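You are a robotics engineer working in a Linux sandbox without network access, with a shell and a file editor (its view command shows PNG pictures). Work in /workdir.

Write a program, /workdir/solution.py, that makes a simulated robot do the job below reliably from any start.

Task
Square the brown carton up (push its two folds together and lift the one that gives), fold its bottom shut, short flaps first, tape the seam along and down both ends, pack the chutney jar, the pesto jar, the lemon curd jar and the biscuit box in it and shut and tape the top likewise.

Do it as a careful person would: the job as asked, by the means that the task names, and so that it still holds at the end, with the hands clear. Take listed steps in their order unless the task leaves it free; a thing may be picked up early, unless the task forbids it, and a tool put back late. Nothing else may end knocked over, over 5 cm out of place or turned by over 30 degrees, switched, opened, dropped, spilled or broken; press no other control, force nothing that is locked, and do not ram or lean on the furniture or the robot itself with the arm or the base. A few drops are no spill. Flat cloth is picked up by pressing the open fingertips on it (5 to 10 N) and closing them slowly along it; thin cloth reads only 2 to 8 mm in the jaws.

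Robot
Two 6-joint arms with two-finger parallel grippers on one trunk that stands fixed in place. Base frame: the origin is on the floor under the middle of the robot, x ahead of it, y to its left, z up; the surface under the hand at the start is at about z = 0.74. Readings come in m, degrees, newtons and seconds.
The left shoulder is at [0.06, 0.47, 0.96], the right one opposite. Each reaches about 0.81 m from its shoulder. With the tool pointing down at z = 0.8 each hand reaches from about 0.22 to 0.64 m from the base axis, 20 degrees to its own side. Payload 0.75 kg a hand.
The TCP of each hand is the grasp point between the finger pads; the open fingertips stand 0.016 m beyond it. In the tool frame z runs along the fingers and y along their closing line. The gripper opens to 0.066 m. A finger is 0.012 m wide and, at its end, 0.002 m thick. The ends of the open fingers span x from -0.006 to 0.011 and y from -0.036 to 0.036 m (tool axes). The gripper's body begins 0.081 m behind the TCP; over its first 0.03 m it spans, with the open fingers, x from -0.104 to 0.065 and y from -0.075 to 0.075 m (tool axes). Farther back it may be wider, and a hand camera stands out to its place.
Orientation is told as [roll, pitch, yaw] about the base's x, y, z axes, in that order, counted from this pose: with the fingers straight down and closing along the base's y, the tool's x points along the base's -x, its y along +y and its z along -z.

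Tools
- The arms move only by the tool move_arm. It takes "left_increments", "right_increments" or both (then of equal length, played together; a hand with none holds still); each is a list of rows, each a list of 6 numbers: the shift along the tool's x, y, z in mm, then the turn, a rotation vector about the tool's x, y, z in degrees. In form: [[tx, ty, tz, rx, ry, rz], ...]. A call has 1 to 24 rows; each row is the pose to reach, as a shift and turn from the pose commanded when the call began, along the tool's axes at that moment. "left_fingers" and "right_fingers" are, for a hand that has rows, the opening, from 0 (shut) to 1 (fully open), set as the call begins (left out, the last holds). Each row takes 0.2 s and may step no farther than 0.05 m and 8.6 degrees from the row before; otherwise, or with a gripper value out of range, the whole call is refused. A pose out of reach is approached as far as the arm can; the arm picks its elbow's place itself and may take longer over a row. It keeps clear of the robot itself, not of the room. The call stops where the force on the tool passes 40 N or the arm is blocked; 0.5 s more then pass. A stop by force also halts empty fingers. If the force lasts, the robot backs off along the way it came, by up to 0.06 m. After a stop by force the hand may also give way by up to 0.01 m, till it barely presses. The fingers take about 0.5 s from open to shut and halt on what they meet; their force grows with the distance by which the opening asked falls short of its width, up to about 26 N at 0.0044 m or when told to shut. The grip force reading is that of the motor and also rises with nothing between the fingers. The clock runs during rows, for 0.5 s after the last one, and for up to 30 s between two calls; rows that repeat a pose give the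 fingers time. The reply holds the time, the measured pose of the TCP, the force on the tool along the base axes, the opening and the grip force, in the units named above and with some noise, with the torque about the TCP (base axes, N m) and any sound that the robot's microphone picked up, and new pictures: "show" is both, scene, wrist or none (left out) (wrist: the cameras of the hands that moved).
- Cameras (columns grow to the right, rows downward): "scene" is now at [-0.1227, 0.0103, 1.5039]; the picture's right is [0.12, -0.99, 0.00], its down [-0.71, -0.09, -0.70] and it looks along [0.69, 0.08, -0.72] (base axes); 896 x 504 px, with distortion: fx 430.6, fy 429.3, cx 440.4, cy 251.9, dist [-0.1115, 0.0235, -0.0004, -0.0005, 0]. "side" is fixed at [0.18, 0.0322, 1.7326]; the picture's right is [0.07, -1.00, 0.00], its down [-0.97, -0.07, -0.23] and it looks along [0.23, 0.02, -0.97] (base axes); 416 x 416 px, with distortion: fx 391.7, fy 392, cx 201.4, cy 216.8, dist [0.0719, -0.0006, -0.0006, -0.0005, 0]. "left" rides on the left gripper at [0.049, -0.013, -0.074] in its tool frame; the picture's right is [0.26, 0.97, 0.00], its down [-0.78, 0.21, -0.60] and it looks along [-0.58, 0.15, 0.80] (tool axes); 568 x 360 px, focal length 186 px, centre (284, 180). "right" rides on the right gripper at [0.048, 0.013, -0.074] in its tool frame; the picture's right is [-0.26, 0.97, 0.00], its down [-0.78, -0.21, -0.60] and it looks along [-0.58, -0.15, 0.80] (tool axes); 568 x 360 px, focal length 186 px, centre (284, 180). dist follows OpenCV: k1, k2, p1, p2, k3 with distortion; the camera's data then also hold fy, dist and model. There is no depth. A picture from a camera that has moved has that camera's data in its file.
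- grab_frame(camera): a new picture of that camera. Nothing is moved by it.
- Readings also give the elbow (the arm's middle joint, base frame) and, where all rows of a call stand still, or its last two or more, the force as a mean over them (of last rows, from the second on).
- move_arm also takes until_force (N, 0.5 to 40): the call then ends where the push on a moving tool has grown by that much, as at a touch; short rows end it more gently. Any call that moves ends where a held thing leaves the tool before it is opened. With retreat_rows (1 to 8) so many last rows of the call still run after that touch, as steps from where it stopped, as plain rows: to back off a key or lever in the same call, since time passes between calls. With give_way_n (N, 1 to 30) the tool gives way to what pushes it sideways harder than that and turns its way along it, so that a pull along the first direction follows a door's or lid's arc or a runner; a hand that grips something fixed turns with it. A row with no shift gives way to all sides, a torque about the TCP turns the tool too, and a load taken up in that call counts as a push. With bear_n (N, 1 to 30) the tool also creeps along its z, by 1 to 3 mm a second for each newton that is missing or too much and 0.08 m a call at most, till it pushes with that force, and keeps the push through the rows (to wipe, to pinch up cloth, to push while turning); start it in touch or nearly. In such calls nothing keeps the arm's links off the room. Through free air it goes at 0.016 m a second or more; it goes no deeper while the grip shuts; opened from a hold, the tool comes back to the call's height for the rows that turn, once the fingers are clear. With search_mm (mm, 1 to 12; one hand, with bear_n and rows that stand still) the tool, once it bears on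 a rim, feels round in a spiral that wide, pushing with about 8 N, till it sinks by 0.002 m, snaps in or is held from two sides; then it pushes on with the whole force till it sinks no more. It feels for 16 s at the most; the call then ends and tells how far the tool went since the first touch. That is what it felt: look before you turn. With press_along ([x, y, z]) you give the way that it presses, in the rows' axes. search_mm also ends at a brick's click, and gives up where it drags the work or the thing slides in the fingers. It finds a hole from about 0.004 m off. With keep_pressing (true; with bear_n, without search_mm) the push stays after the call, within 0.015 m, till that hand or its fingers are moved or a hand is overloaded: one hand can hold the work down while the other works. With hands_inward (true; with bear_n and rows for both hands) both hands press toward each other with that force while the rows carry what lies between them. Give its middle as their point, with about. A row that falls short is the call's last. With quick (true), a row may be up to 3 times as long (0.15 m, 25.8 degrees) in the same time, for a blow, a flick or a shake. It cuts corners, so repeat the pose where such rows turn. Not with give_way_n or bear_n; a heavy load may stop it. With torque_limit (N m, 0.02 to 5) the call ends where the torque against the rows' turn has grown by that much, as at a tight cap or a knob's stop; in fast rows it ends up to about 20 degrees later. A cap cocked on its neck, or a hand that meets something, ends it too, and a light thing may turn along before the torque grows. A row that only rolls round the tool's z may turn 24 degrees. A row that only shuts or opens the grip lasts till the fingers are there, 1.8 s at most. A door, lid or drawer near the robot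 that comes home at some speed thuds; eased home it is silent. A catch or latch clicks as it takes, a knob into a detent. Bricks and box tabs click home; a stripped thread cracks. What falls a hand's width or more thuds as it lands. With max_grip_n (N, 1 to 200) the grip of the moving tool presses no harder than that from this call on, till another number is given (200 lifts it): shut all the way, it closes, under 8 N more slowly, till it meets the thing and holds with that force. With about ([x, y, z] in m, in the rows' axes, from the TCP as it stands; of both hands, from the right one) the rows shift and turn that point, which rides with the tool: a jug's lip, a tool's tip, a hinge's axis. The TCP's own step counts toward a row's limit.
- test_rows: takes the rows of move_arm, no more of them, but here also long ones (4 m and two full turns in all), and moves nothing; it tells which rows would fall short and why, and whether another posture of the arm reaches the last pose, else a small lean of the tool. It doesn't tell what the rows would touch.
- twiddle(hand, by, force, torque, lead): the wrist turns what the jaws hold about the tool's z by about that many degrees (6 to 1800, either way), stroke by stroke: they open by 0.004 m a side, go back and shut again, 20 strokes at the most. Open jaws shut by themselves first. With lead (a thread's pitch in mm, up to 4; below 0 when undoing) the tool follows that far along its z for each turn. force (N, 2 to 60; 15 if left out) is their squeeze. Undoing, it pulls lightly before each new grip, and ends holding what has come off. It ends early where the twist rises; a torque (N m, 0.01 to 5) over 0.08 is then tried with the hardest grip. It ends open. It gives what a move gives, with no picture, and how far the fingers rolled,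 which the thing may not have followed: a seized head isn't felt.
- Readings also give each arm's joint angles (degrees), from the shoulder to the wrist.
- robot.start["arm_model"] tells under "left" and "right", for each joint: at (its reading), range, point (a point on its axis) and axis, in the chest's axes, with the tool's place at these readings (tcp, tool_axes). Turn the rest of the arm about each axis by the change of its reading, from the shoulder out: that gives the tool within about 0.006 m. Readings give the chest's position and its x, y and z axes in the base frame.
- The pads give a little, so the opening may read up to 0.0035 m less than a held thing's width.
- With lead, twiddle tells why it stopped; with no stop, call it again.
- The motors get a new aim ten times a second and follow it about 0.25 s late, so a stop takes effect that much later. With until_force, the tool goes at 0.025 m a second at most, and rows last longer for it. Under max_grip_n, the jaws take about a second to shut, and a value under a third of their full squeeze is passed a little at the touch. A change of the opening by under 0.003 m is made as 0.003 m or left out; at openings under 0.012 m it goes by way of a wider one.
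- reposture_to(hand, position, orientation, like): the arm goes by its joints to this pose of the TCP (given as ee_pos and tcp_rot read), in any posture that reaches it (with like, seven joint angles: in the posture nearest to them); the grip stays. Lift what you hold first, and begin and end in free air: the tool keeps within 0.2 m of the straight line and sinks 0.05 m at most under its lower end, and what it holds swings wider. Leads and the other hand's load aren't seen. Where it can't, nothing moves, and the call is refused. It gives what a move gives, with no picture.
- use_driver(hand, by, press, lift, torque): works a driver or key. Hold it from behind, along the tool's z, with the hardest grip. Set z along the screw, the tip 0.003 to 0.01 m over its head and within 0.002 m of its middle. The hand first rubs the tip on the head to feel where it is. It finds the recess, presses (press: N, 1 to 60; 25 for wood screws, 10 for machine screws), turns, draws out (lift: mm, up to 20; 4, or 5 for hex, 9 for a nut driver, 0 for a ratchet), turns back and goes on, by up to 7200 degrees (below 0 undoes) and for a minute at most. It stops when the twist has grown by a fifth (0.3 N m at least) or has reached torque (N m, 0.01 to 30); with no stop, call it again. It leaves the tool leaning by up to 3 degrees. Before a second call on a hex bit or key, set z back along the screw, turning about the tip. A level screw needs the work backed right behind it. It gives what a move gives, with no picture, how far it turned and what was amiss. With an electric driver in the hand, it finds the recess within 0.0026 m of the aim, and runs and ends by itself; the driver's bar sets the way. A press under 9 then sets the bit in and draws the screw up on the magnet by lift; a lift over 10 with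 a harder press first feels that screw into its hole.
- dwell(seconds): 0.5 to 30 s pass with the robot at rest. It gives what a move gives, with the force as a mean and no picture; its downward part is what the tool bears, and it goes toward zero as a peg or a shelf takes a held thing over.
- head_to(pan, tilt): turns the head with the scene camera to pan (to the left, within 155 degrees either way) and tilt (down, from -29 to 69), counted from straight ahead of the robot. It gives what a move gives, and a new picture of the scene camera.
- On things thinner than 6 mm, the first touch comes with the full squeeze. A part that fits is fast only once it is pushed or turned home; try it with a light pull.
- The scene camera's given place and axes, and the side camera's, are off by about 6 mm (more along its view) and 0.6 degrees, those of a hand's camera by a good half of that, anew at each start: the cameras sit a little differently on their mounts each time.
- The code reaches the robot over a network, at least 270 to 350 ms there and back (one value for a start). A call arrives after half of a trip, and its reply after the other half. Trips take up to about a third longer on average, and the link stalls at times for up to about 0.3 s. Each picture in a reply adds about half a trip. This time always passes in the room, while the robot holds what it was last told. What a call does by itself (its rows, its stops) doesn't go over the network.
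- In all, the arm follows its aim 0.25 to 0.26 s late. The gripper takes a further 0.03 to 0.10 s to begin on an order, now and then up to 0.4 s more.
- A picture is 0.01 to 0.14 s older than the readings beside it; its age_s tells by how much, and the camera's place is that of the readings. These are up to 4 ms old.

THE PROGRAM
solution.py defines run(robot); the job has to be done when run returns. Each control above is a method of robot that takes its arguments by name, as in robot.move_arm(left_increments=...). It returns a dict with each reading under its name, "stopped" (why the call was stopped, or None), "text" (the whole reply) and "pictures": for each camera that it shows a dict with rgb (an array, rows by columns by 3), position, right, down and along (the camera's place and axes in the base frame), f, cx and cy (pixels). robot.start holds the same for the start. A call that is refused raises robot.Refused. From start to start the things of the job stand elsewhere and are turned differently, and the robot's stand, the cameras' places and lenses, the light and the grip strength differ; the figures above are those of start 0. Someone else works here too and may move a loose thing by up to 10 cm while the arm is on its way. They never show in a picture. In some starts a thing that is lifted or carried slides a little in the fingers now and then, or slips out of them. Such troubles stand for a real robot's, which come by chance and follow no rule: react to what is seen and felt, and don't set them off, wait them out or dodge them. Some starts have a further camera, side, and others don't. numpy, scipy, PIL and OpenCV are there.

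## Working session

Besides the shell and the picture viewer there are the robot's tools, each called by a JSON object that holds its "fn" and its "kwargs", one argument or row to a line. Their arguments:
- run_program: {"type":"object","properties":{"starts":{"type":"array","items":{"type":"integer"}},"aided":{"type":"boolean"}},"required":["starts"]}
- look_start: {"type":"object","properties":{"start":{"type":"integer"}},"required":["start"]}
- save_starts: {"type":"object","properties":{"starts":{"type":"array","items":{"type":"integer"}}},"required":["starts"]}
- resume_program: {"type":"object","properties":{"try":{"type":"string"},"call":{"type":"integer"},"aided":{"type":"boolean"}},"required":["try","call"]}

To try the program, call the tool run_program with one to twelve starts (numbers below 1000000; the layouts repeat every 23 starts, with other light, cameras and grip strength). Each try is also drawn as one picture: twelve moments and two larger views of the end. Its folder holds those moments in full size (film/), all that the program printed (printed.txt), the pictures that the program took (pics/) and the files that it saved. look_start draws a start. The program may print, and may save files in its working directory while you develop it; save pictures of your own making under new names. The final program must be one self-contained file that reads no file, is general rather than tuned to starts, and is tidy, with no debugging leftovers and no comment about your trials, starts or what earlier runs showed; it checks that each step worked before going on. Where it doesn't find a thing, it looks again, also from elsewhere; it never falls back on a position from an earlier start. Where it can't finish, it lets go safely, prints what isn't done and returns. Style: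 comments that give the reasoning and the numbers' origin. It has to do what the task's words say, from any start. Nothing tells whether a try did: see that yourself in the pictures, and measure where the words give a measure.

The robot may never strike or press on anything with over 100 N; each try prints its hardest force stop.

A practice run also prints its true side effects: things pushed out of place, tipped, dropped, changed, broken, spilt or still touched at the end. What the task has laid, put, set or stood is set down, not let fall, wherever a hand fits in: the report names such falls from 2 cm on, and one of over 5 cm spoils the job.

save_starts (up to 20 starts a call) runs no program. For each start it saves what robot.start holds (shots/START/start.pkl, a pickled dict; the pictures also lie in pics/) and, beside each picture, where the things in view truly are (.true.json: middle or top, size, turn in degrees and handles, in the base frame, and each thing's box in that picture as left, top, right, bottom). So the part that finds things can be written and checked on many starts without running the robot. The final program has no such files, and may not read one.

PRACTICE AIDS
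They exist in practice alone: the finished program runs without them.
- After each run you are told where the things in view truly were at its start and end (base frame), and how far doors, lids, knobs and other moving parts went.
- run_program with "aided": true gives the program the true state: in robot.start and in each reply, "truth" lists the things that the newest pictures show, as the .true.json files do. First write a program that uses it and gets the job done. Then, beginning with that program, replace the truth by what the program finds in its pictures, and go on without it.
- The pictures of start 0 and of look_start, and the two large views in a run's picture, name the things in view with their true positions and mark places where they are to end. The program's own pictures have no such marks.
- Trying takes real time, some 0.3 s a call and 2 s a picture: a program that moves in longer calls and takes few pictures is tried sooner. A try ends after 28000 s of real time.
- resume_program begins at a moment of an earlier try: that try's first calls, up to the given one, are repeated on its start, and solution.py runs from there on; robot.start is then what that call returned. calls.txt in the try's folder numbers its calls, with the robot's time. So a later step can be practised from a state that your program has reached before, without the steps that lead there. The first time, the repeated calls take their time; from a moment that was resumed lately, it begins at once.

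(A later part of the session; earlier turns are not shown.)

```bash
cd /workdir && cat src/c_square.py src/d_flaps.py dev/hooks.py dev/gun0.py; cat mk.sh L
```

```text
# ----------------------------------------------------------------------------
# Squaring the carton.  Flat, it has a frame: `origin` under the middle of the front wall, `across`
# from its left fold to its right one, and `up` toward the top flaps.
# ----------------------------------------------------------------------------
TABLE = 0.74
LENGTH, WIDTH, HEIGHT, FLAP, BOARD = 0.2, 0.15, 0.101, 0.074, 0.0035
SQUARING_PLACE = vec(0.39, -0.10, TABLE), heading(-70)  # clear of the tray, both folds in easy reach


def drag_flat(body, origin, across):
    """Slide the flat carton to the squaring place under both hands: one hand alone would spin it."""
    def pads(origin, across, height):
        return {body.left: tips_at(origin - across * 0.07 + Z * height, leaning(across, 12)),
                body.right: tips_at(origin + across * 0.2 + Z * height, leaning(-across, 12))}

    body.place(pads(origin, across, 0.035), fingers={body.left: 1, body.right: 1})
    body.move(pads(origin, across, 0.008), step=0.008)
    body.move(pads(*SQUARING_PLACE, 0.008), step=0.012)
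    body.move({arm: [(arm.pose[0] + Z * 0.005, arm.goal[1]), (arm.pose[0] + Z * 0.055, arm.goal[1])]
               for arm in body.arms})


def corner_at(point, toward, tilt):
    """The shut, leaning hand with the upper corner of its 12 mm wide fingertips at `point`."""
    axes = leaning(toward, tilt)
    return tips_at(point + axes[:, 0] * 0.006, axes)


def square_up(body, origin, across, raised):
    """Push the two folds together and lift the right one till the tube pops open, then bend it square.

    The push only buckles the carton where it acts on the creases themselves, 3.5 and 9 mm above the
    table.  A fingertip that stands on the table meets them with its upper corner when it leans by 15
    and by 42 degrees; `raised` lifts the right one further.  Tells whether the fold followed.
    """
    left, right = body.arms
    up = np.cross(Z, across)
    folds = origin - across * LENGTH / 2, origin + across * (LENGTH / 2 + WIDTH)

    def outside(gap, height):
        return {left: corner_at(folds[0] - across * gap + Z * (height + 0.003), across, 15),
                right: corner_at(folds[1] + across * gap + Z * (height + 0.008), -across, 42)}

    body.move(outside(0.025, 0.06), fingers={left: 0, right: 0})
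    body.place(outside(0.016, 0.016))
    body.feel({left: -Z, right: -Z}, 0.03, lag=0.003, step=0.003)
    body.move({left: (flat(left.goal[0]) + Z * (left.pose[0][2] - 0.004), left.goal[1]),
               right: (flat(right.goal[0]) + Z * (right.pose[0][2] + raised), right.goal[1])})
    if not body.feel({right: -across}, 0.09, lag=0.014, step=0.007):
        return False
    right.goal = right.pose[0], right.goal[1]
    crease = right.tips - right.goal[1][:, 0] * 0.006 - turn(-up, 2) @ across * WIDTH

    def fold(angle, shift=0.0):
        """The fingertip's corner stays in the notch of the fold, which turns half as fast as the wall."""
        return corner_at(crease + shift + turn(-up, angle) @ across * WIDTH, -across,
                         np.interp(angle, (20, 50, 90), (42, 25, 3)))

    def squeeze(angle, force):
        return {right: -unit(across * LENGTH + turn(-up, angle) @ across * WIDTH) * force}

    # At 44 degrees the fold of a carton that is still flat lies 23 mm outside the arc.
    for angle, force in ((2, 6), (6, 12), (10, 18), (14, 21), (21, 12), (32, 7), (44, 6)):
        body.move({right: fold(angle)}, push=squeeze(angle, force), step=0.01, rest=1)
        body.st('%d %d'%(angle,force),[right]); body.ang()
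        if abs(right.lag @ across) > 0.012:
            return False

    # The creases spring back by 50 degrees, so the tube is opened to 80 to stay open at 30.  The rising
    # left wall would meet the left hand's camera: that hand leans away, a little sideways to keep its
    # wrist bent, and the tube is handed to the right meanwhile so that it does not lean over the tray.
    stop = left.tips + Z * 0.003
    for angle, aside, ahead, lean in ((46, 0.01, 0, 15), (50, 0.04, 0, 22), (62, 0.06, 0, 33), (78, 0.07, 0, 40),
                                      (62, 0.06, 0.01, 33), (48, 0.04, 0.02, 22), (32, 0.02, 0.02, 15)):
        shift = across * aside + up * ahead
        axes = tool_axes(across * np.tan(np.radians(lean)) - up * (lean - 15) / 90 - Z, -across)
        body.move({right: fold(angle, shift), left: tips_at(stop + shift, axes)},
                  push=squeeze(angle, 6), step=0.012, swing=4)
        body.st(angle); body.ang()
    body.move({right: right.goal}, push={right: np.zeros(3)})
    body.move({right: [right.shifted(across * 0.02), right.shifted(across * 0.02 + Z * 0.1)],
               left: [left.shifted(Z * 0.03 - across * 0.02), tips_at(stop + Z * 0.25 - across * 0.04, leaning(across, 10))]})
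    return True


PARKED = vec(40, -9, 96, 0, 93, 5)  # either arm's joints with the hand high on its own side
WORK_PLACE = vec(0.35, -0.07, TABLE), heading(155)  # both hands reach all four flaps, and the gun the seam
RIM = TABLE + FLAP + HEIGHT  # height of the upper creases while the tube stands on its lower flaps




def pinch(crease, outward, angle, back, radius=0.05):
    """The hand that holds a flap by its free edge, `angle` degrees inward from upright."""
    flap = turn(np.cross(outward, Z), angle) @ Z
    return crease + flap * radius, tool_axes(-flap, back)


def long_flaps(body, centre, along, corner, spreads=(0, 0)):
    """Both hands' poses on the long flaps of a tube whose corner angle is `corner`, 90 being square.

    They hold toward opposite corners, so that bringing them together squares the tube.
    """
    side = np.cross(Z, along)
    half = turn(Z, corner) @ along * WIDTH / 2
    return {body.left: pinch(centre - half - along * 0.04, -side, -spreads[0], along),
            body.right: pinch(centre + half + along * 0.02, side, -spreads[1], along)}


def stand_tube(body, crease, across, corner):
    """Take the lying tube by its upper bottom flap, stand it bottom up and bend it square."""
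    left, right = body.arms
    up = np.cross(Z, across)
    grasp = crease + across * 0.02 - up * 0.05

    def dipping(tilt):
        return tool_axes(turn(across, -tilt) @ up, across)

    # There is no room behind the flap for a straight way in: the lower finger swings under its edge.
    body.move({right: (grasp - up * 0.03 + Z * 0.11, dipping(75))}, fingers={right: 0.65})
    body.place({right: (grasp - up * 0.035 + Z * 0.03, dipping(50))}, step=0.02, swing=4)
    body.move({right: [(grasp - up * 0.02 + Z * 0.004, dipping(40)), (grasp, dipping(24))]}, step=0.012, swing=4)
    body.settle(right)
    body.grip({right: 0})
    body.st('grip'); body.ang()

    # Turning about the level long edge keeps the tube's weight from shearing it.
    hung = long_flaps(body, vec(0.31, -0.12, RIM + 0.02), heading(-112), corner)
    body.move({right: [(grasp + Z * 0.07 + up * 0.01, dipping(32)), (grasp + Z * 0.15 + up * 0.02, dipping(55)),
                       (grasp + Z * 0.18 + up * 0.02, dipping(90)), hung[right]]}, step=0.015, swing=4)
    body.settle(right)
    body.ang('hung')


def bend_square(body, crease, along):
    """The left hand takes the other long flap, at `crease`, and both bend the hanging tube square."""
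    left, right = body.arms
    point, axes = pinch(crease - along * 0.04, np.cross(along, Z), 0, along)
    body.travel({left: left.nearest((point + Z * 0.06 + Y * 0.02, axes), left.goal_joints)}, fingers={left: 0.65})
    body.place({left: (point + Z * 0.045, axes)})
    body.move({left: (point, axes)}, step=0.015)
    body.grip({left: 0})
    body.st('both'); body.ang()
    # The creases spring back by about 47 degrees: bent to their limit of 135 they leave the tube square.
    # A crease is stiff till it has once been bent by 20 degrees.  The left flap is loosened here, for a
    # push to fold it later; the right one stays stiff, for the short flaps to square the tube against.
    for x, y, yaw, corner, spreads in (
            (0.32, -0.10, -135, 60, (5, 5)), (0.33, -0.07, -155, 90, (20, 5)), (0.33, -0.06, -170, 115, (40, 5)),
            (0.33, -0.06, -175, 148, (52, 5)), (0.33, -0.06, -175, 122, (30, 5)), (0.32, -0.05, -172, 104, (-8, 6))):
        body.move(long_flaps(body, vec(x, y, RIM + 0.02), heading(yaw), corner, spreads), step=0.01, swing=4)
        body.st(corner); body.ang()
    body.grip({left: 0.7})
    body.move({left: left.shifted(Z * 0.05 + Y * 0.03)})
    body.travel({left: PARKED})
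    body.move({right: long_flaps(body, vec(0.345, -0.06, RIM + 0.014), heading(148), 102)[right]}, step=0.01, swing=4)
    body.feel({right: -Z}, 0.02, lag=0.002, step=0.003)
    body.grip({right: 0.7})
    body.move({right: right.shifted(Z * 0.055)})
    body.ang('free')


# ----------------------------------------------------------------------------
# Folding the flaps.  A flap is given by the middle of its crease and the direction out of the box.
# ----------------------------------------------------------------------------
OPENING = 0.066


def on_flap(crease, outward, angle, radius):
    """A point of a flap that stands `angle` degrees inward from upright."""
    return crease + turn(np.cross(outward, Z), angle) @ Z * radius


def nip(crease, outward, side, angle, tilt, radius=0.034):
    """The hand that pinches a flap, its tips `radius` from the point `crease`.

    It leans by `tilt` in the flap's plane toward `side`, where its camera is.
    """
    flap = turn(np.cross(outward, Z), angle) @ Z
    s, c = np.sin(np.radians(tilt)), np.cos(np.radians(tilt))
    return tips_at(crease + flap * radius, tool_axes(-flap * c - side * s, side * c - flap * s))


def bend_flap(body, arm, hold, angles):
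    """Bend a flap in a pinch, `hold(angle)` being the hand's pose: a push would shove the light carton."""
    point, axes = hold(angles[0])
    body.move({arm: (point - axes[:, 2] * 0.055, axes)}, fingers={arm: 0.8})
    body.place({arm: (point, axes)}, step=0.015)
    body.grip({arm: 0})
    body.st('pinched',[arm]); body.ang()
    for start, end in zip(angles, angles[1:]):
        body.move({arm: [hold(angle) for angle in np.linspace(start, end, 5)[1:]]}, step=0.01, swing=4)
        body.st('bent',[arm]); body.ang()
    body.grip({arm: 0.7})
    body.move({arm: arm.shifted(-arm.goal[1][:, 2] * 0.055)})
    body.ang('left')


def prod(crease, outward, angle, lean, back, radius=0.056):
    """The shut hand with its tips on a flap, leaning away from the box."""
    return tips_at(on_flap(crease, outward, angle, radius) + turn(np.cross(outward, Z), angle) @ outward * 0.004,
                   tool_axes(turn(np.cross(outward, Z), -lean) @ -Z, back))

# ======================= development hooks =======================
import builtins,pickle,os,glob,time as _time
np.set_printoptions(precision=4, suppress=True, linewidth=200)
_log=open('log.txt','a') if os.path.exists('.link') else None
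def log(*a):
    builtins.print(*a,file=_log,flush=True) if _log else builtins.print(*a)
A=vec
_Body=Body
class Body(_Body):
    def __init__(s,robot,resume=None):
        _Body.__init__(s,robot); s.n=0; s.T={}; s.hist={}; s.note(robot.start); s.extra={}
        if resume:
            run,n=resume; H=pickle.load(open(glob.glob('/workdir/runs/%s*/hist.pkl'%run)[0],'rb'))
            s.n=n; s.hist={k:v for k,v in H.items() if k<=n}; st=pickle.loads(H[n])
            for a in s.arms:
                if n and 'left_ee_pos' in robot.start: a.__dict__.update({k:v for k,v in st[a.name].items() if k not in('pose','joints','force','gap')})
                else: a.__dict__.update(st[a.name])
            s.T=st['T']; s.extra=st['extra']
        else:
            for a in s.arms: s.reposture(a,a.joints)
    def note(s,r):
        for t in r.get('truth') or []: s.T[t['name']]=dict(t,at=s.n)
        if r.get('stopped'): log('STOPPED',s.n,r['stopped'][:110])
        ex=[l for l in r['text'].split('\n') if l and not l.startswith(('left_','right_','chest','head pan','time_s','taken','left joints allow','right joints allow','stops so far','stopped in'))]
        if ex: log('  [%d]'%s.n,' | '.join(ex))
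    def call(s,name,**k):
        r=_Body.call(s,name,**k); s.n+=1; s.note(r)
        if r.get('stopped') and not getattr(s,'soft',0): s.ang('stop'); raise SystemExit
        for a in s.arms:
            if a.name+'_increments' in k and abs(a.joints[4])<18: log('   !! %s q5=%.0f at %d'%(a.name,a.joints[4],s.n))
        if 0:
            with open('stiff.pkl','ab') as f: pickle.dump([(a.name,a.nearest(a.sent,a.goal_joints),a.joints,a.force,r[a.name+'_moment']) for a in s.arms],f)
        return r
    def mark(s,tag=None):
        s.hist[s.n]=pickle.dumps(dict(left=s.left.__dict__,right=s.right.__dict__,T=s.T,extra=s.extra)); pickle.dump(s.hist,open('hist.pkl','wb'))
        if tag: log('== MARK',tag,s.n)
    def grab(s,*cams):
        for c in cams: r=s.call('grab_frame',camera=c)
        return r['pictures'][cams[-1]]
    def st(s,tag='',arms=None):
        s.mark()
        log(tag,'#%d'%s.n,*['%s tip%s lag%s F%s g%.4f'%(a.name[0],a.tips.round(3),(a.lag*1000).round(0),a.force.round(0),a.gap) for a in arms or s.arms])
    def ang(s,tag='',cam='scene'):
        if cam: s.grab(cam)
        o=[]; s.mark()
        for n,t in sorted(s.T.items()):
            if 'now' in t and t['at']>=s.n-1 and (abs(t['now'])>2.5 or 'flap' not in n) and n[13:] not in('back wall','right wall'): o.append('%s=%.0f'%(''.join(w[0] for w in n.split()[2:]) if 'flap' not in n else n.split()[2][:2]+n.split()[3][0].upper(),t['now']))
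        c=s.T.get('brown carton',{})
        log(tag,'#%d'%s.n,' '.join(o),'| c',c.get('centre'),c.get('yaw'),c.get('tilt'),'' if c.get('at',0)>=s.n-1 else 'old')
    def repo(s,arm,pose,flip=0):
        q=arm.postures(pose)[flip]; arm.goal_joints=q; arm.lean*=0; arm.trim*=0; p,R=arm.sent=arm.aim(pose)
        return s.call('reposture_to',hand=arm.name,position=list(map(float,p)),orientation=list(map(float,Rotation.from_matrix(R@FINGERS_DOWN).as_euler('xyz',degrees=True))),like=list(map(float,np.insert(q,2,0))))
def flat_frame(T):
    i=T['brown carton inside']; u=heading(i['yaw']); v=np.cross(Z,u)
    o=A(*i['top'])+v*.0445; o[2]=.74
    return o,u,v
def dump(b,*names):
    for n,t in sorted(b.T.items()):
        if t['at']>=b.n-1 and any(k in n for k in names): log('    ',n,{k:v for k,v in t.items() if k not in('name','box','at','moves','shut_open')})
def cframe(b):
    c=b.T['brown carton']; u=heading(c['yaw']); return A(*c['centre'][:2],.74),u,np.cross(Z,u)
def hinge(b,name):
    t=b.T['brown carton '+name+' flap']; ax=unit(A(*t['axis'])); return A(*t['pivot']),ax,np.cross(ax,Z)
def flap(b,name):
    """crease middle, outward direction, angle of a flap from the truth, the tube standing."""
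    t=b.T['brown carton '+name+' flap']; p=A(*t['pivot']); ax=unit(flat(A(*t['axis'])))
    return p,np.cross(Z,ax),t['now']
def park(b,arm):
    b.travel({arm:arm.nearest((A(.3,-arm.sign*.27,1.08),tool_axes(-Z,arm.goal[1][:,0])),arm.goal_joints)})
def frame(b,w='bottom'):
    N=flap(b,'right '+w)[0]; F=flap(b,'left '+w)[0]; a=np.cross(flap(b,'back '+w)[1],Z)
    return (N+F)/2,a,np.cross(Z,a)
al=np.radians(47)
eT=A(np.cos(al),0,np.sin(al)); nT=A(0,-1,0); G=np.column_stack([eT,nT,np.cross(eT,nT)])
ROLLER=G@A(.194,-.0325,.013)
def gunpose(P,T,phi):
    zg=np.cross(Z,T); e=-(T*np.cos(np.radians(phi))+Z*np.sin(np.radians(phi))); R=np.column_stack([e,np.cross(zg,e),zg])@G.T
    return P-R@ROLLER,R
def gun(b,cam='side'):
    b.grab(cam); t=b.T.get('red tape gun'); R=b.right
    d=R.pose[1].T@(A(*t['centre'])-A(*t['handles'][0]))
    log('   gun',t['centre'],t['yaw'],t['tilt'],t['foot_top_z'],'ang %.1f'%np.degrees(np.arctan2(d[2],d[0])),'c in tool',(R.pose[1].T@(t['centre']-R.pose[0])).round(3),'old' if t['at']<b.n else '',{k:v for k,v in t.items() if k not in('name','centre','yaw','tilt','foot_top_z','handles','at','size','box')})
def gunat(b,cam='scene',tag=''):
    """true roller place (from the truth's centre and handle) against the reading's."""
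    b.grab(cam); t=b.T.get('red tape gun'); R=b.right; p,Rm=R.pose
    c=A(*t['centre']); h=A(*t['handles'][0]); Gm=Rm@G
    # the handle point lies at (-93,-18,0) from the centre
    d0=Gm@unit(A(.093,.018,0)); d=unit(c-h); ax=np.cross(d0,d); Gt=turn(ax,np.degrees(np.arcsin(np.linalg.norm(ax))))@Gm
    r=c+Gt@A(.141,-.0505,0); r0=p+Rm@ROLLER
    log('   gun',tag,'#%d'%b.n,'roller',r.round(3),'minus read',((r-r0)*1000).round(0),'lag',((R.goal[0]+R.goal[1]@ROLLER-r0)*1000).round(0),'F',R.force.round(0),'yaw',t['yaw'],t['tilt'],'old' if t['at']<b.n else '',{k:v for k,v in t.items() if k not in('name','centre','yaw','tilt','foot_top_z','handles','at','size','box')},[n for n in b.T if 'tape' in n and 'gun' not in n])
    b.mark(); return r-r0
#!/bin/bash
cd /workdir; cat src/*.py dev/hooks.py dev/gun0.py "$@" > solution.py; python3 -m py_compile solution.py
#!/bin/bash
d=$(ls -dt /workdir/runs/*/ | head -1); [ -n "$1" ] && d=$(ls -d /workdir/runs/$1*/|head -1); echo $d $(date +%H:%M); cut -c1-${W:-190} $d/log.txt
```

```bash
cd /workdir && for f in q3 q4 q5 q6 q8 r1 r2 r4; do echo "#### $f"; cat dev/$f.py; done; echo; echo '### 071'; tail -30 runs/071_start0/solution.py
```

```text
#### q3
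def run(robot):
    b=Body(robot,resume=("069",76)); L,R=b.arms
    for x, y, yaw, corner, spreads in (
            (0.32, -0.10, -135, 60, (5, 5)), (0.33, -0.07, -155, 90, (20, 5)), (0.33, -0.06, -170, 115, (40, 5)),
            (0.33, -0.06, -175, 148, (52, 5)), (0.33, -0.06, -175, 122, (30, 5)), (0.32, -0.05, -172, 104, (-8, 6))):
        b.move(long_flaps(b, vec(x, y, RIM + 0.02), heading(yaw), corner, spreads), step=0.01, swing=4)
        b.st(corner); b.ang()
    b.grip({L:.7}); b.move({L: L.shifted(Z*.05+Y*.03)}); b.travel({L:PARKED}); b.ang()
    b.move({R:long_flaps(b,vec(.345,-.06,RIM+.014),heading(-212),102)[R]},step=.01,swing=4); b.ang('moved')
    b.feel({R:-Z},.02,lag=.002,step=.003)
    b.grip({R:.7}); b.move({R: R.shifted(Z*.055)}); b.ang('S0')
    for n in ('left bottom','right bottom'):
        p,o,now=flap(b,n); s=np.cross(Z,o); s=s*np.sign(-s[1])
        bend_flap(b,R,lambda g: nip(p-s*.015,o,s,g,15),(now,42,25))
    b.mark('S1')
    M,a,s=frame(b); N=M+a*.1017; F=M-a*.1017
    down=turn(Z,-4)@tool_axes(-Z,s)
    def right(g,r): return tips_at(on_flap(F,-a,g,r)+Z*.002+a*.0345+s*.015,down)
    def left(g,r=.05): return tips_at(on_flap(N,a,g,r)+turn(np.cross(a,Z),g)@a*.005,leaning(-a,40))
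    b.move({R:(right(5,.058)[0]+Z*.045,down)},fingers={R:1,L:0})
    b.travel({L:L.postures((left(0,.06)[0]+Z*.03+a*.01,left(0)[1]))[0]})
    b.place({L:left(8),R:right(8,.058)},step=.015); b.st(); b.ang()
    for g,r in ((25,.058),(45,.058),(60,.058),(75,.058),(88,.058)):
        b.move({L:left(min(g*1.2,96)),R:right(g,r)},step=.01,push={L:-turn(np.cross(a,Z),g)@a*4,R:turn(np.cross(-a,Z),g)@a*4}); b.st(g); b.ang()
    for k in range(5):
        hs=[h for h in b.arms if h.tips[2]>M[2]+.006]
        if not hs: break
        b.move({h:h.shifted(-Z*.005) for h in hs}); b.st('down'); b.ang()
    b.grab('right'); b.mark('S2')
#### q4
def run(robot):
    b=Body(robot,resume=("071",148)); L,R=b.arms
    M,a,s=frame(b); Lc=M-s*.0767+Z*.004; Rc=M+s*.0767+Z*.004
    def left(g,r=.063,l=78): return tips_at(on_flap(Lc,-s,g,r)+turn(np.cross(-s,Z),g)@-s*.004,tool_axes(s*np.sin(np.radians(l))-Z*np.cos(np.radians(l)),a))
    b.move({R:R.shifted(-Z*.003)},push={R:-Z*5})
    b.move({L:L.shifted(Y*.12+Z*.04)})
    b.travel({L:PARKED})
    b.travel({L:L.postures((left(-35)[0]+Z*.04-s*.03,left(0)[1]))[0]})
    b.place({L:left(-32)}); b.ang()
    for g in (-5,5,15,25,35,44,52):
        b.move({L:left(g)},step=.01,push={L:turn(np.cross(-s,Z),g)@s*3}); b.st(g); b.ang()
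    if b.T['brown carton front bottom flap']['now']<35: return
    b.move({R:R.shifted(Z*.1+s*.02)},push={R:0*Z}); b.ang('off')
    for g in (62,75,90,97):
        b.move({L:left(g,l=max(50,130-g))},step=.01,push={L:turn(np.cross(-s,Z),g)@s*4}); b.st(g); b.ang()
#### q5
def run(robot):
    b=Body(robot,resume=("074",179)); L,R=b.arms
    M,a,s=frame(b); Lc=M-s*.0767+Z*.004; Rc=M+s*.0767+Z*.004
    b.move({L:L.shifted(-Z*.003)},push={L:-Z*7})
    def right(g,l,r=.06,off=-.03):
        ax=turn(s,-12)@turn(a,-l)@tool_axes(-Z,a)
        return tips_at(on_flap(Rc+a*off,s,g,r)+turn(np.cross(s,Z),g)@s*.004,ax)
    b.move({R:R.shifted(s*.07+Z*.02)},fingers={R:0})
    b.travel({R:R.postures((right(-14,30)[0]+Z*.05,right(0,30)[1]))[0]})
    b.place({R:right(-14,30)},step=.015)
    for g,f in ((3,4),(12,7),(20,7),(30,5),(45,4),(60,4),(75,4),(90,4),(94,7)):
        b.move({R:right(g,30)},step=.01,push={R:turn(np.cross(s,Z),g)@-s*f}); b.st(g); b.ang()
    M,a,s=frame(b); Lc=M-s*.0767+Z*.004
    b.move({L:[L.shifted(Z*.03-s*.005),L.shifted(Z*.07-s*.04)]},push={L:0*Z},step=.012); b.ang('off')
    ax=turn(a,12)@leaning(-a,35)
    def left(g,r=.047,ax=ax):
        y=ax[:,1]*np.sign(ax[:,1]@s)
        return tips_at(on_flap(Lc+a*.062,-s,g,r)+turn(np.cross(-s,Z),g)@-s*.005+y*.034,ax)
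    b.move({L:L.shifted(Z*.03+a*.04)},fingers={L:1})
    b.travel({L:L.postures((left(25,.055)[0]+Z*.03,ax))[0]})
    b.place({L:left(28,.055)},step=.015); b.ang()
    for g,r in ((50,.052),(70,.048),(88,.044)):
        b.move({L:left(g,r)},step=.01,push={L:-Z*3}); b.st(g); b.ang()
    b.move({L:left(96,.042,leaning(-a,35))},step=.01,push={L:-Z*9}); b.st(g); b.ang()
    b.move({R:R.shifted(Z*.1+s*.05)},push={R:0*Z}); b.ang('held')
#### q6
def run(robot):
    b=Body(robot,resume=("075",219)); L,R=b.arms
    M,a,s=frame(b); c=A(.528,-.489,.769); e=heading(-14); n=np.cross(Z,e)
    g=c-e*.048-n*.018
    def hand(t): return tool_axes(e*np.sin(np.radians(t))-Z*np.cos(np.radians(t)),e)
    b.move({R:R.shifted(Z*.05+s*.05)},fingers={R:1})
    b.travel({R:R.postures((g+Z*.12,hand(8)))[0]})
    b.place({R:(g+Z*.05,hand(8))}); b.grab('right')
    b.place({R:(g-Z*.003,hand(8))},step=.012); b.grip({R:0}); b.st('grip')
    b.move({R:[(g+Z*.06+e*.01,hand(8)),(g+Z*.12+e*.04,hand(8)),(g+Z*.22+e*.04,hand(8))]},step=.012); R.nose=ROLLER; gunat(b)
    top=M+Z*.006; Fw=top-a*.1035
    P=Fw-a*.04-Z*.045
    b.travel({R:R.nearest(gunpose(P-a*.05+Z*.1+s*.05,a,110),R.goal_joints)})
    b.place({R:gunpose(P,a,110)}); d=gunat(b,tag='before')
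    b.extra['d']=d; Fw=Fw-d
    b.place({R:gunpose(Fw-a*.025-Z*.045,a,110)}); gunat(b,tag='near')
    b.move({R:gunpose(Fw-a*.012-Z*.045,a,110)},step=.005,push={R:a*5},rest=3); gunat(b,tag='pressed'); b.ang(cam=None)
    b.move({R:gunpose(Fw-a*.012-Z*.0,a,110)},step=.005); gunat(b,tag='edge'); b.ang(cam=None)
    b.move({R:gunpose(Fw-a*.0085+Z*.0085,a,105)},step=.005,push={R:a*3.5-Z*3.5})
    b.move({R:gunpose(Fw+Z*.012,a,100)},step=.005,push={R:-Z*6}); gunat(b,tag='top'); b.ang(cam=None)
    b.move({R:gunpose(Fw+Z*.012+a*.04,a,100)},step=.005); gunat(b,tag='40'); b.ang(cam=None); b.grab('side','right')
    b.move({R:gunpose(Fw+Z*.012+a*.08,a,100)},step=.005); gunat(b,tag='80'); b.ang(cam=None); b.grab('side','right','left')
#### q8
def run(robot):
    b=Body(robot,resume=("077",237)); L,R=b.arms; R.nose=ROLLER
    M,a,s=frame(b); top=M+Z*.006; O=top-b.extra.get('d',0)
    def at(x,z,phi): return gunpose(O+a*x+Z*z,a,phi)
    b.move({R:at(-.104,-.05,110)},step=.005,push={R:a*5},rest=2); gunat(b,tag='pressed'); b.ang(cam=None)
    for z in (-.03,-.01,.005,.02):
        b.move({R:at(-.104,z,110)},step=.005); gunat(b,tag=z)
    b.move({R:at(-.095,.02,100)},step=.005,push={R:a*0}); gunat(b,tag='over')
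    b.move({R:at(-.095,.008,100)},step=.005,push={R:-Z*4}); gunat(b,tag='down')
    for x in (-.07,-.04,-.005):
        b.move({R:at(x,.008,100)},step=.005); gunat(b,tag=x)
    b.move({L:[L.shifted(Z*.03+a*.01),L.shifted(Z*.05+a*.05-s*.08)]},push={L:0*Z},step=.012); b.ang('left off')
    ax=tool_axes(s*np.sin(np.radians(50))-Z*np.cos(np.radians(50)),a)
    p=top-a*.05-s*.058
    b.move({L:L.shifted(-s*.08)},fingers={L:0})
    b.travel({L:L.postures((tips_at(p+Z*.04-s*.05,ax)))[0]})
    b.place({L:tips_at(p+Z*.02,ax)}); b.move({L:tips_at(p-Z*.002,ax)},step=.006,push={L:-Z*10}); b.st(); b.ang('left on')
    for x,phi in ((.03,85),(.06,65),(.09,45)):
        b.move({R:at(x,.008,phi)},step=.005,swing=3); gunat(b,tag=x)
    b.mark('top')
    b.move({R:at(.118,.008,35)},step=.005,push={R:-Z*1}); gunat(b,tag='off edge')
    b.move({R:at(.118,-.008,35)},step=.005,push={R:-Z*0}); gunat(b,tag='below')
    b.move({R:at(.104,-.008,35)},step=.005,push={R:-a*5}); gunat(b,tag='wall')
    for z in (-.03,-.05):
        b.move({R:at(.104,z,35)},step=.005); gunat(b,tag=z); b.ang(cam=None)
    b.mark('end')
#### r1
def run(robot):
    b=Body(robot,resume=("087",259)); L,R=b.arms; R.nose=ROLLER
    M,a,s=frame(b); top=M+Z*.006; O=top-b.extra.get('d',0)
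    def at(x,z,phi,rho=0,y=0):
        P=O+a*x+Z*z+s*y; p,Rm=gunpose(P,a,phi); T=turn(a,rho); return P+T@(p-P),T@Rm
    ax=leaning(s,50); p=top-a*.04-s*.058
    b.move({L:L.shifted(-s*.08)},fingers={L:1})
    b.travel({L:L.postures((tips_at(p+Z*.04-s*.05,ax)))[0]})
    b.place({L:tips_at(p+Z*.02,ax)}); b.move({L:tips_at(p,ax)},step=.006,push={L:-Z*8}); b.st(); b.ang('left on')
    b.move({R:[at(.03,.008,85),at(.06,.008,65),at(.09,.008,45,y=.005)]},step=.005,swing=3); gunat(b,tag='top')
    b.move({R:at(.118,.010,30,y=.008)},step=.005,push={R:-Z*1})
    b.move({R:at(.122,-.004,9,10,.012)},step=.005,swing=3,push={R:-Z*0}); gunat(b,tag='below')
    b.move({R:at(.096,-.008,9,10,.012)},step=.005,push={R:-a*5}); gunat(b,tag='wall'); b.ang(cam=None)
    b.move({R:at(.096,-.055,9,10,.012)},step=.005); gunat(b,tag='down'); b.ang(cam=None)
    b.move({R:at(.100,-.055,52,0,.012)},step=.005,swing=3); gunat(b,tag='cut'); b.ang(cam=None)
    b.move({R:[at(.13,-.04,50),at(.13,.05,60)]},push={R:a*0},step=.01); gunat(b,tag='off')
    b.move({R:R.shifted(s*.2)}); b.ang('away')
    b.move({L:[L.shifted(Z*.03),L.shifted(Z*.08-s*.08)]},push={L:0*Z},step=.012); b.ang('left off')
    c=A(.528,-.489,.769); e=heading(-14); n=np.cross(Z,e); g=c-e*.048-n*.018
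    def hand(t): return tool_axes(e*np.sin(np.radians(t))-Z*np.cos(np.radians(t)),e)
    b.travel({L:PARKED}); b.travel({R:R.postures((g+Z*.22+e*.04,hand(8)))[0]}); gunat(b,tag='above')
    R.nose=Z*TIP
    b.move({R:[(g+Z*.12+e*.04,hand(8)),(g+Z*.06+e*.01,hand(8)),(g,hand(8))]},step=.01); b.st('down'); gun(b,'scene')
    b.grip({R:1}); b.move({R:R.shifted(Z*.12)}); gun(b,'scene'); b.ang('gun back')
#### r2
def run(robot):
    b=Body(robot,resume=("091",318)); L,R=b.arms
    def sq(ah,f): s=np.cross(Z,heading(ah)); return {L:s*f,R:-s*f}
    def old(M,ah,z,gap=0):
        a=heading(ah); s=np.cross(Z,a)
        return {R:tips_at(M+s*(.0785+gap)+Z*z,leaning(-s,76)),L:tips_at(M-s*(.0785+gap)+Z*z,leaning(s,76))}
    M=A(.36,-.07,0)
    b.move(old(M,160,.888),step=.01,swing=4,push=sq(160,7)); b.move(old(M,160,.868),step=.01); b.move(old(M,160,.87,.02),push=sq(160,0)); b.ang('moved')
    M,a,s=frame(b); M=flat(M); a0=bearing(a)
    def hands(M,ah,th,z,lean,gap=0):
        a=heading(ah); s=np.cross(Z,a)
        return {R:tips_at(M+s*(.0785+gap)+Z*z,tool_axes(-s,turn(s,th)@a)),
                L:tips_at(M-s*(.0785+gap)+Z*z,leaning(s,lean))}
    b.move(hands(M,a0,0,.89,50,.02),fingers={R:.7}); b.mark('before')
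    b.place(hands(M,a0,0,.832,50,.015)); b.ang('outside')
    b.move(hands(M,a0,0,.832,50,0),step=.006); b.move({},push=sq(a0,7),rest=2); b.st('squeeze'); b.ang()
    M1=A(.38,-.07,0)
    b.move(hands(M,a0,0,.86,52),step=.01); b.st('lift'); b.ang()
    b.move(hands(M1,170,0,.905,58),step=.01,swing=4,push=sq(170,7)); b.st('out'); b.ang()
    for t in (45,90,135,180):
        b.move(hands(M1,170,t,.905,58),step=.01,swing=6); b.st(t); b.ang()
    b.move(hands(M1,170,180,.845,50),step=.01,swing=4); b.st('over'); b.ang()
    b.move(hands(M1,170,180,.826,50),step=.006); b.st('down'); b.ang()
    b.move(hands(M1,170,180,.828,50,.02),push=sq(170,0),step=.008); b.ang('free')
    b.move(hands(M1,170,180,.96,50,.04)); b.ang('up')
#### r4
def run(robot):
    b=Body(robot,resume=("092",349)); L,R=b.arms
    M,a,s=frame(b,'top'); log(M,bearing(a))
    def H(M,ah,g,up=0):
        a=heading(ah); s=np.cross(Z,a)
        return {L:nip(M-s*.0767+a*.025+Z*(up+.004),-s,a,g,10),R:nip(M+s*.0767-a*.01+Z*(up+.004),s,a,g,-15)}
    a0=bearing(a)
    b.move({R:R.shifted(Z*.06)},fingers={L:.8,R:.8})
    b.reposture(R,PARKED)
    b.travel({h:h.postures(p)[0] for h,p in H(M,a0,-3,.06).items()})
    b.place(H(M,a0,0,.045)); b.grab('left','right')
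    b.move(H(M,a0,0),step=.015); b.grip({L:0,R:0}); b.st(); b.ang()
    M1=A(.34,-.058,M[2])
    b.move(H(M,a0,-10,.008),step=.01,swing=4); b.move(H(M1,155,-15,.008),step=.01,swing=4); b.ang('carried')
    for g in (-35,-56,-28):
        b.move(H(M1,155,g),step=.01,swing=4); b.st(g); b.ang()
    b.grip({L:.7,R:.7}); b.move({h:h.shifted(-h.goal[1][:,2]*.055) for h in b.arms}); b.ang('long')
    M,a,s=frame(b,'top') if robot else (M1,heading(155),heading(245))
    def S(g,up=0): return {L:nip(M+a*.1017+Z*up,a,-s,g,10),R:nip(M-a*.1017+s*.01+Z*up,-a,s,g,19)}
    b.move({h:h.shifted(Z*.03) for h in b.arms})
    b.travel({L:PARKED}); b.travel({R:R.postures(S(-3,.06)[R])[0]}); b.travel({L:L.postures(S(-3,.06)[L])[0]})
    b.place(S(0,.045)); b.grab('left','right')
    b.move(S(0),step=.015); b.grip({L:0,R:0}); b.st(); b.ang()
    for g in (-30,-54,-28):
        b.move(S(g),step=.01,swing=4); b.st(g); b.ang()
    b.grip({L:.7,R:.7}); b.move({h:h.shifted(-h.goal[1][:,2]*.055) for h in b.arms}); b.ang('short')
    b.travel({L:PARKED,R:PARKED}); b.grab('side'); b.ang('spread')

### 071
    """crease middle, outward direction, angle of a flap from the truth, the tube standing."""
    t=b.T['brown carton '+name+' flap']; p=A(*t['pivot']); ax=unit(flat(A(*t['axis'])))
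    return p,np.cross(Z,ax),t['now']
def park(b,arm):
    b.travel({arm:arm.nearest((A(.3,-arm.sign*.27,1.08),tool_axes(-Z,arm.goal[1][:,0])),arm.goal_joints)})
def frame(b,w='bottom'):
    N=flap(b,'right '+w)[0]; F=flap(b,'left '+w)[0]; a=np.cross(flap(b,'back '+w)[1],Z)
    return (N+F)/2,a,np.cross(Z,a)
def slide(b,h,target,tries=5):
    for _ in range(tries):
        e=flat(target-h.tips)
        if np.linalg.norm(e)<.0015: break
        b.move({h:h.shifted(e*.9)},step=.008)
    b.move({h:h.shifted(-flat(h.lag)*.7)})
def run(robot):
    b=Body(robot,resume=("070",138)); L,R=b.arms
    M,a,s=frame(b)
    slide(b,R,M+s*.018); b.st('slid'); b.ang(); b.grab('right')
    b.move({L:[L.shifted(Z*.03+a*.02),L.shifted(Z*.11+a*.08)]},push={L:0*Z}); b.st('straddle'); b.ang(); b.grab('right')
    M,a,s=frame(b); Lc=M-s*.0767+Z*.004; Rc=M+s*.0767+Z*.004
    def left(g,r=.06,l=60): return tips_at(on_flap(Lc,-s,g,r)+turn(np.cross(-s,Z),g)@-s*.006,tool_axes(s*np.sin(np.radians(l))-Z*np.cos(np.radians(l)),Z))
    b.move({L:L.shifted(Y*.12+Z*.02)})
    b.travel({L:L.postures((left(-35)[0]+Z*.04-s*.01,left(0)[1]))[0]})
    b.place({L:left(-32)}); b.ang()
    for g in (0,15,30,45,60):
        b.move({L:left(g)},step=.01,push={L:turn(np.cross(-s,Z),g)@s*3}); b.st(g); b.ang()
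    if b.T['brown carton front bottom flap']['now']<35: return
    b.move({R:R.shifted(Z*.1+s*.02)},push={R:0*Z}); b.ang('off')
    for g in (75,90,97):
        b.move({L:left(g,l=50)},step=.01,push={L:turn(np.cross(-s,Z),g)@s*4}); b.st(g); b.ang()
```

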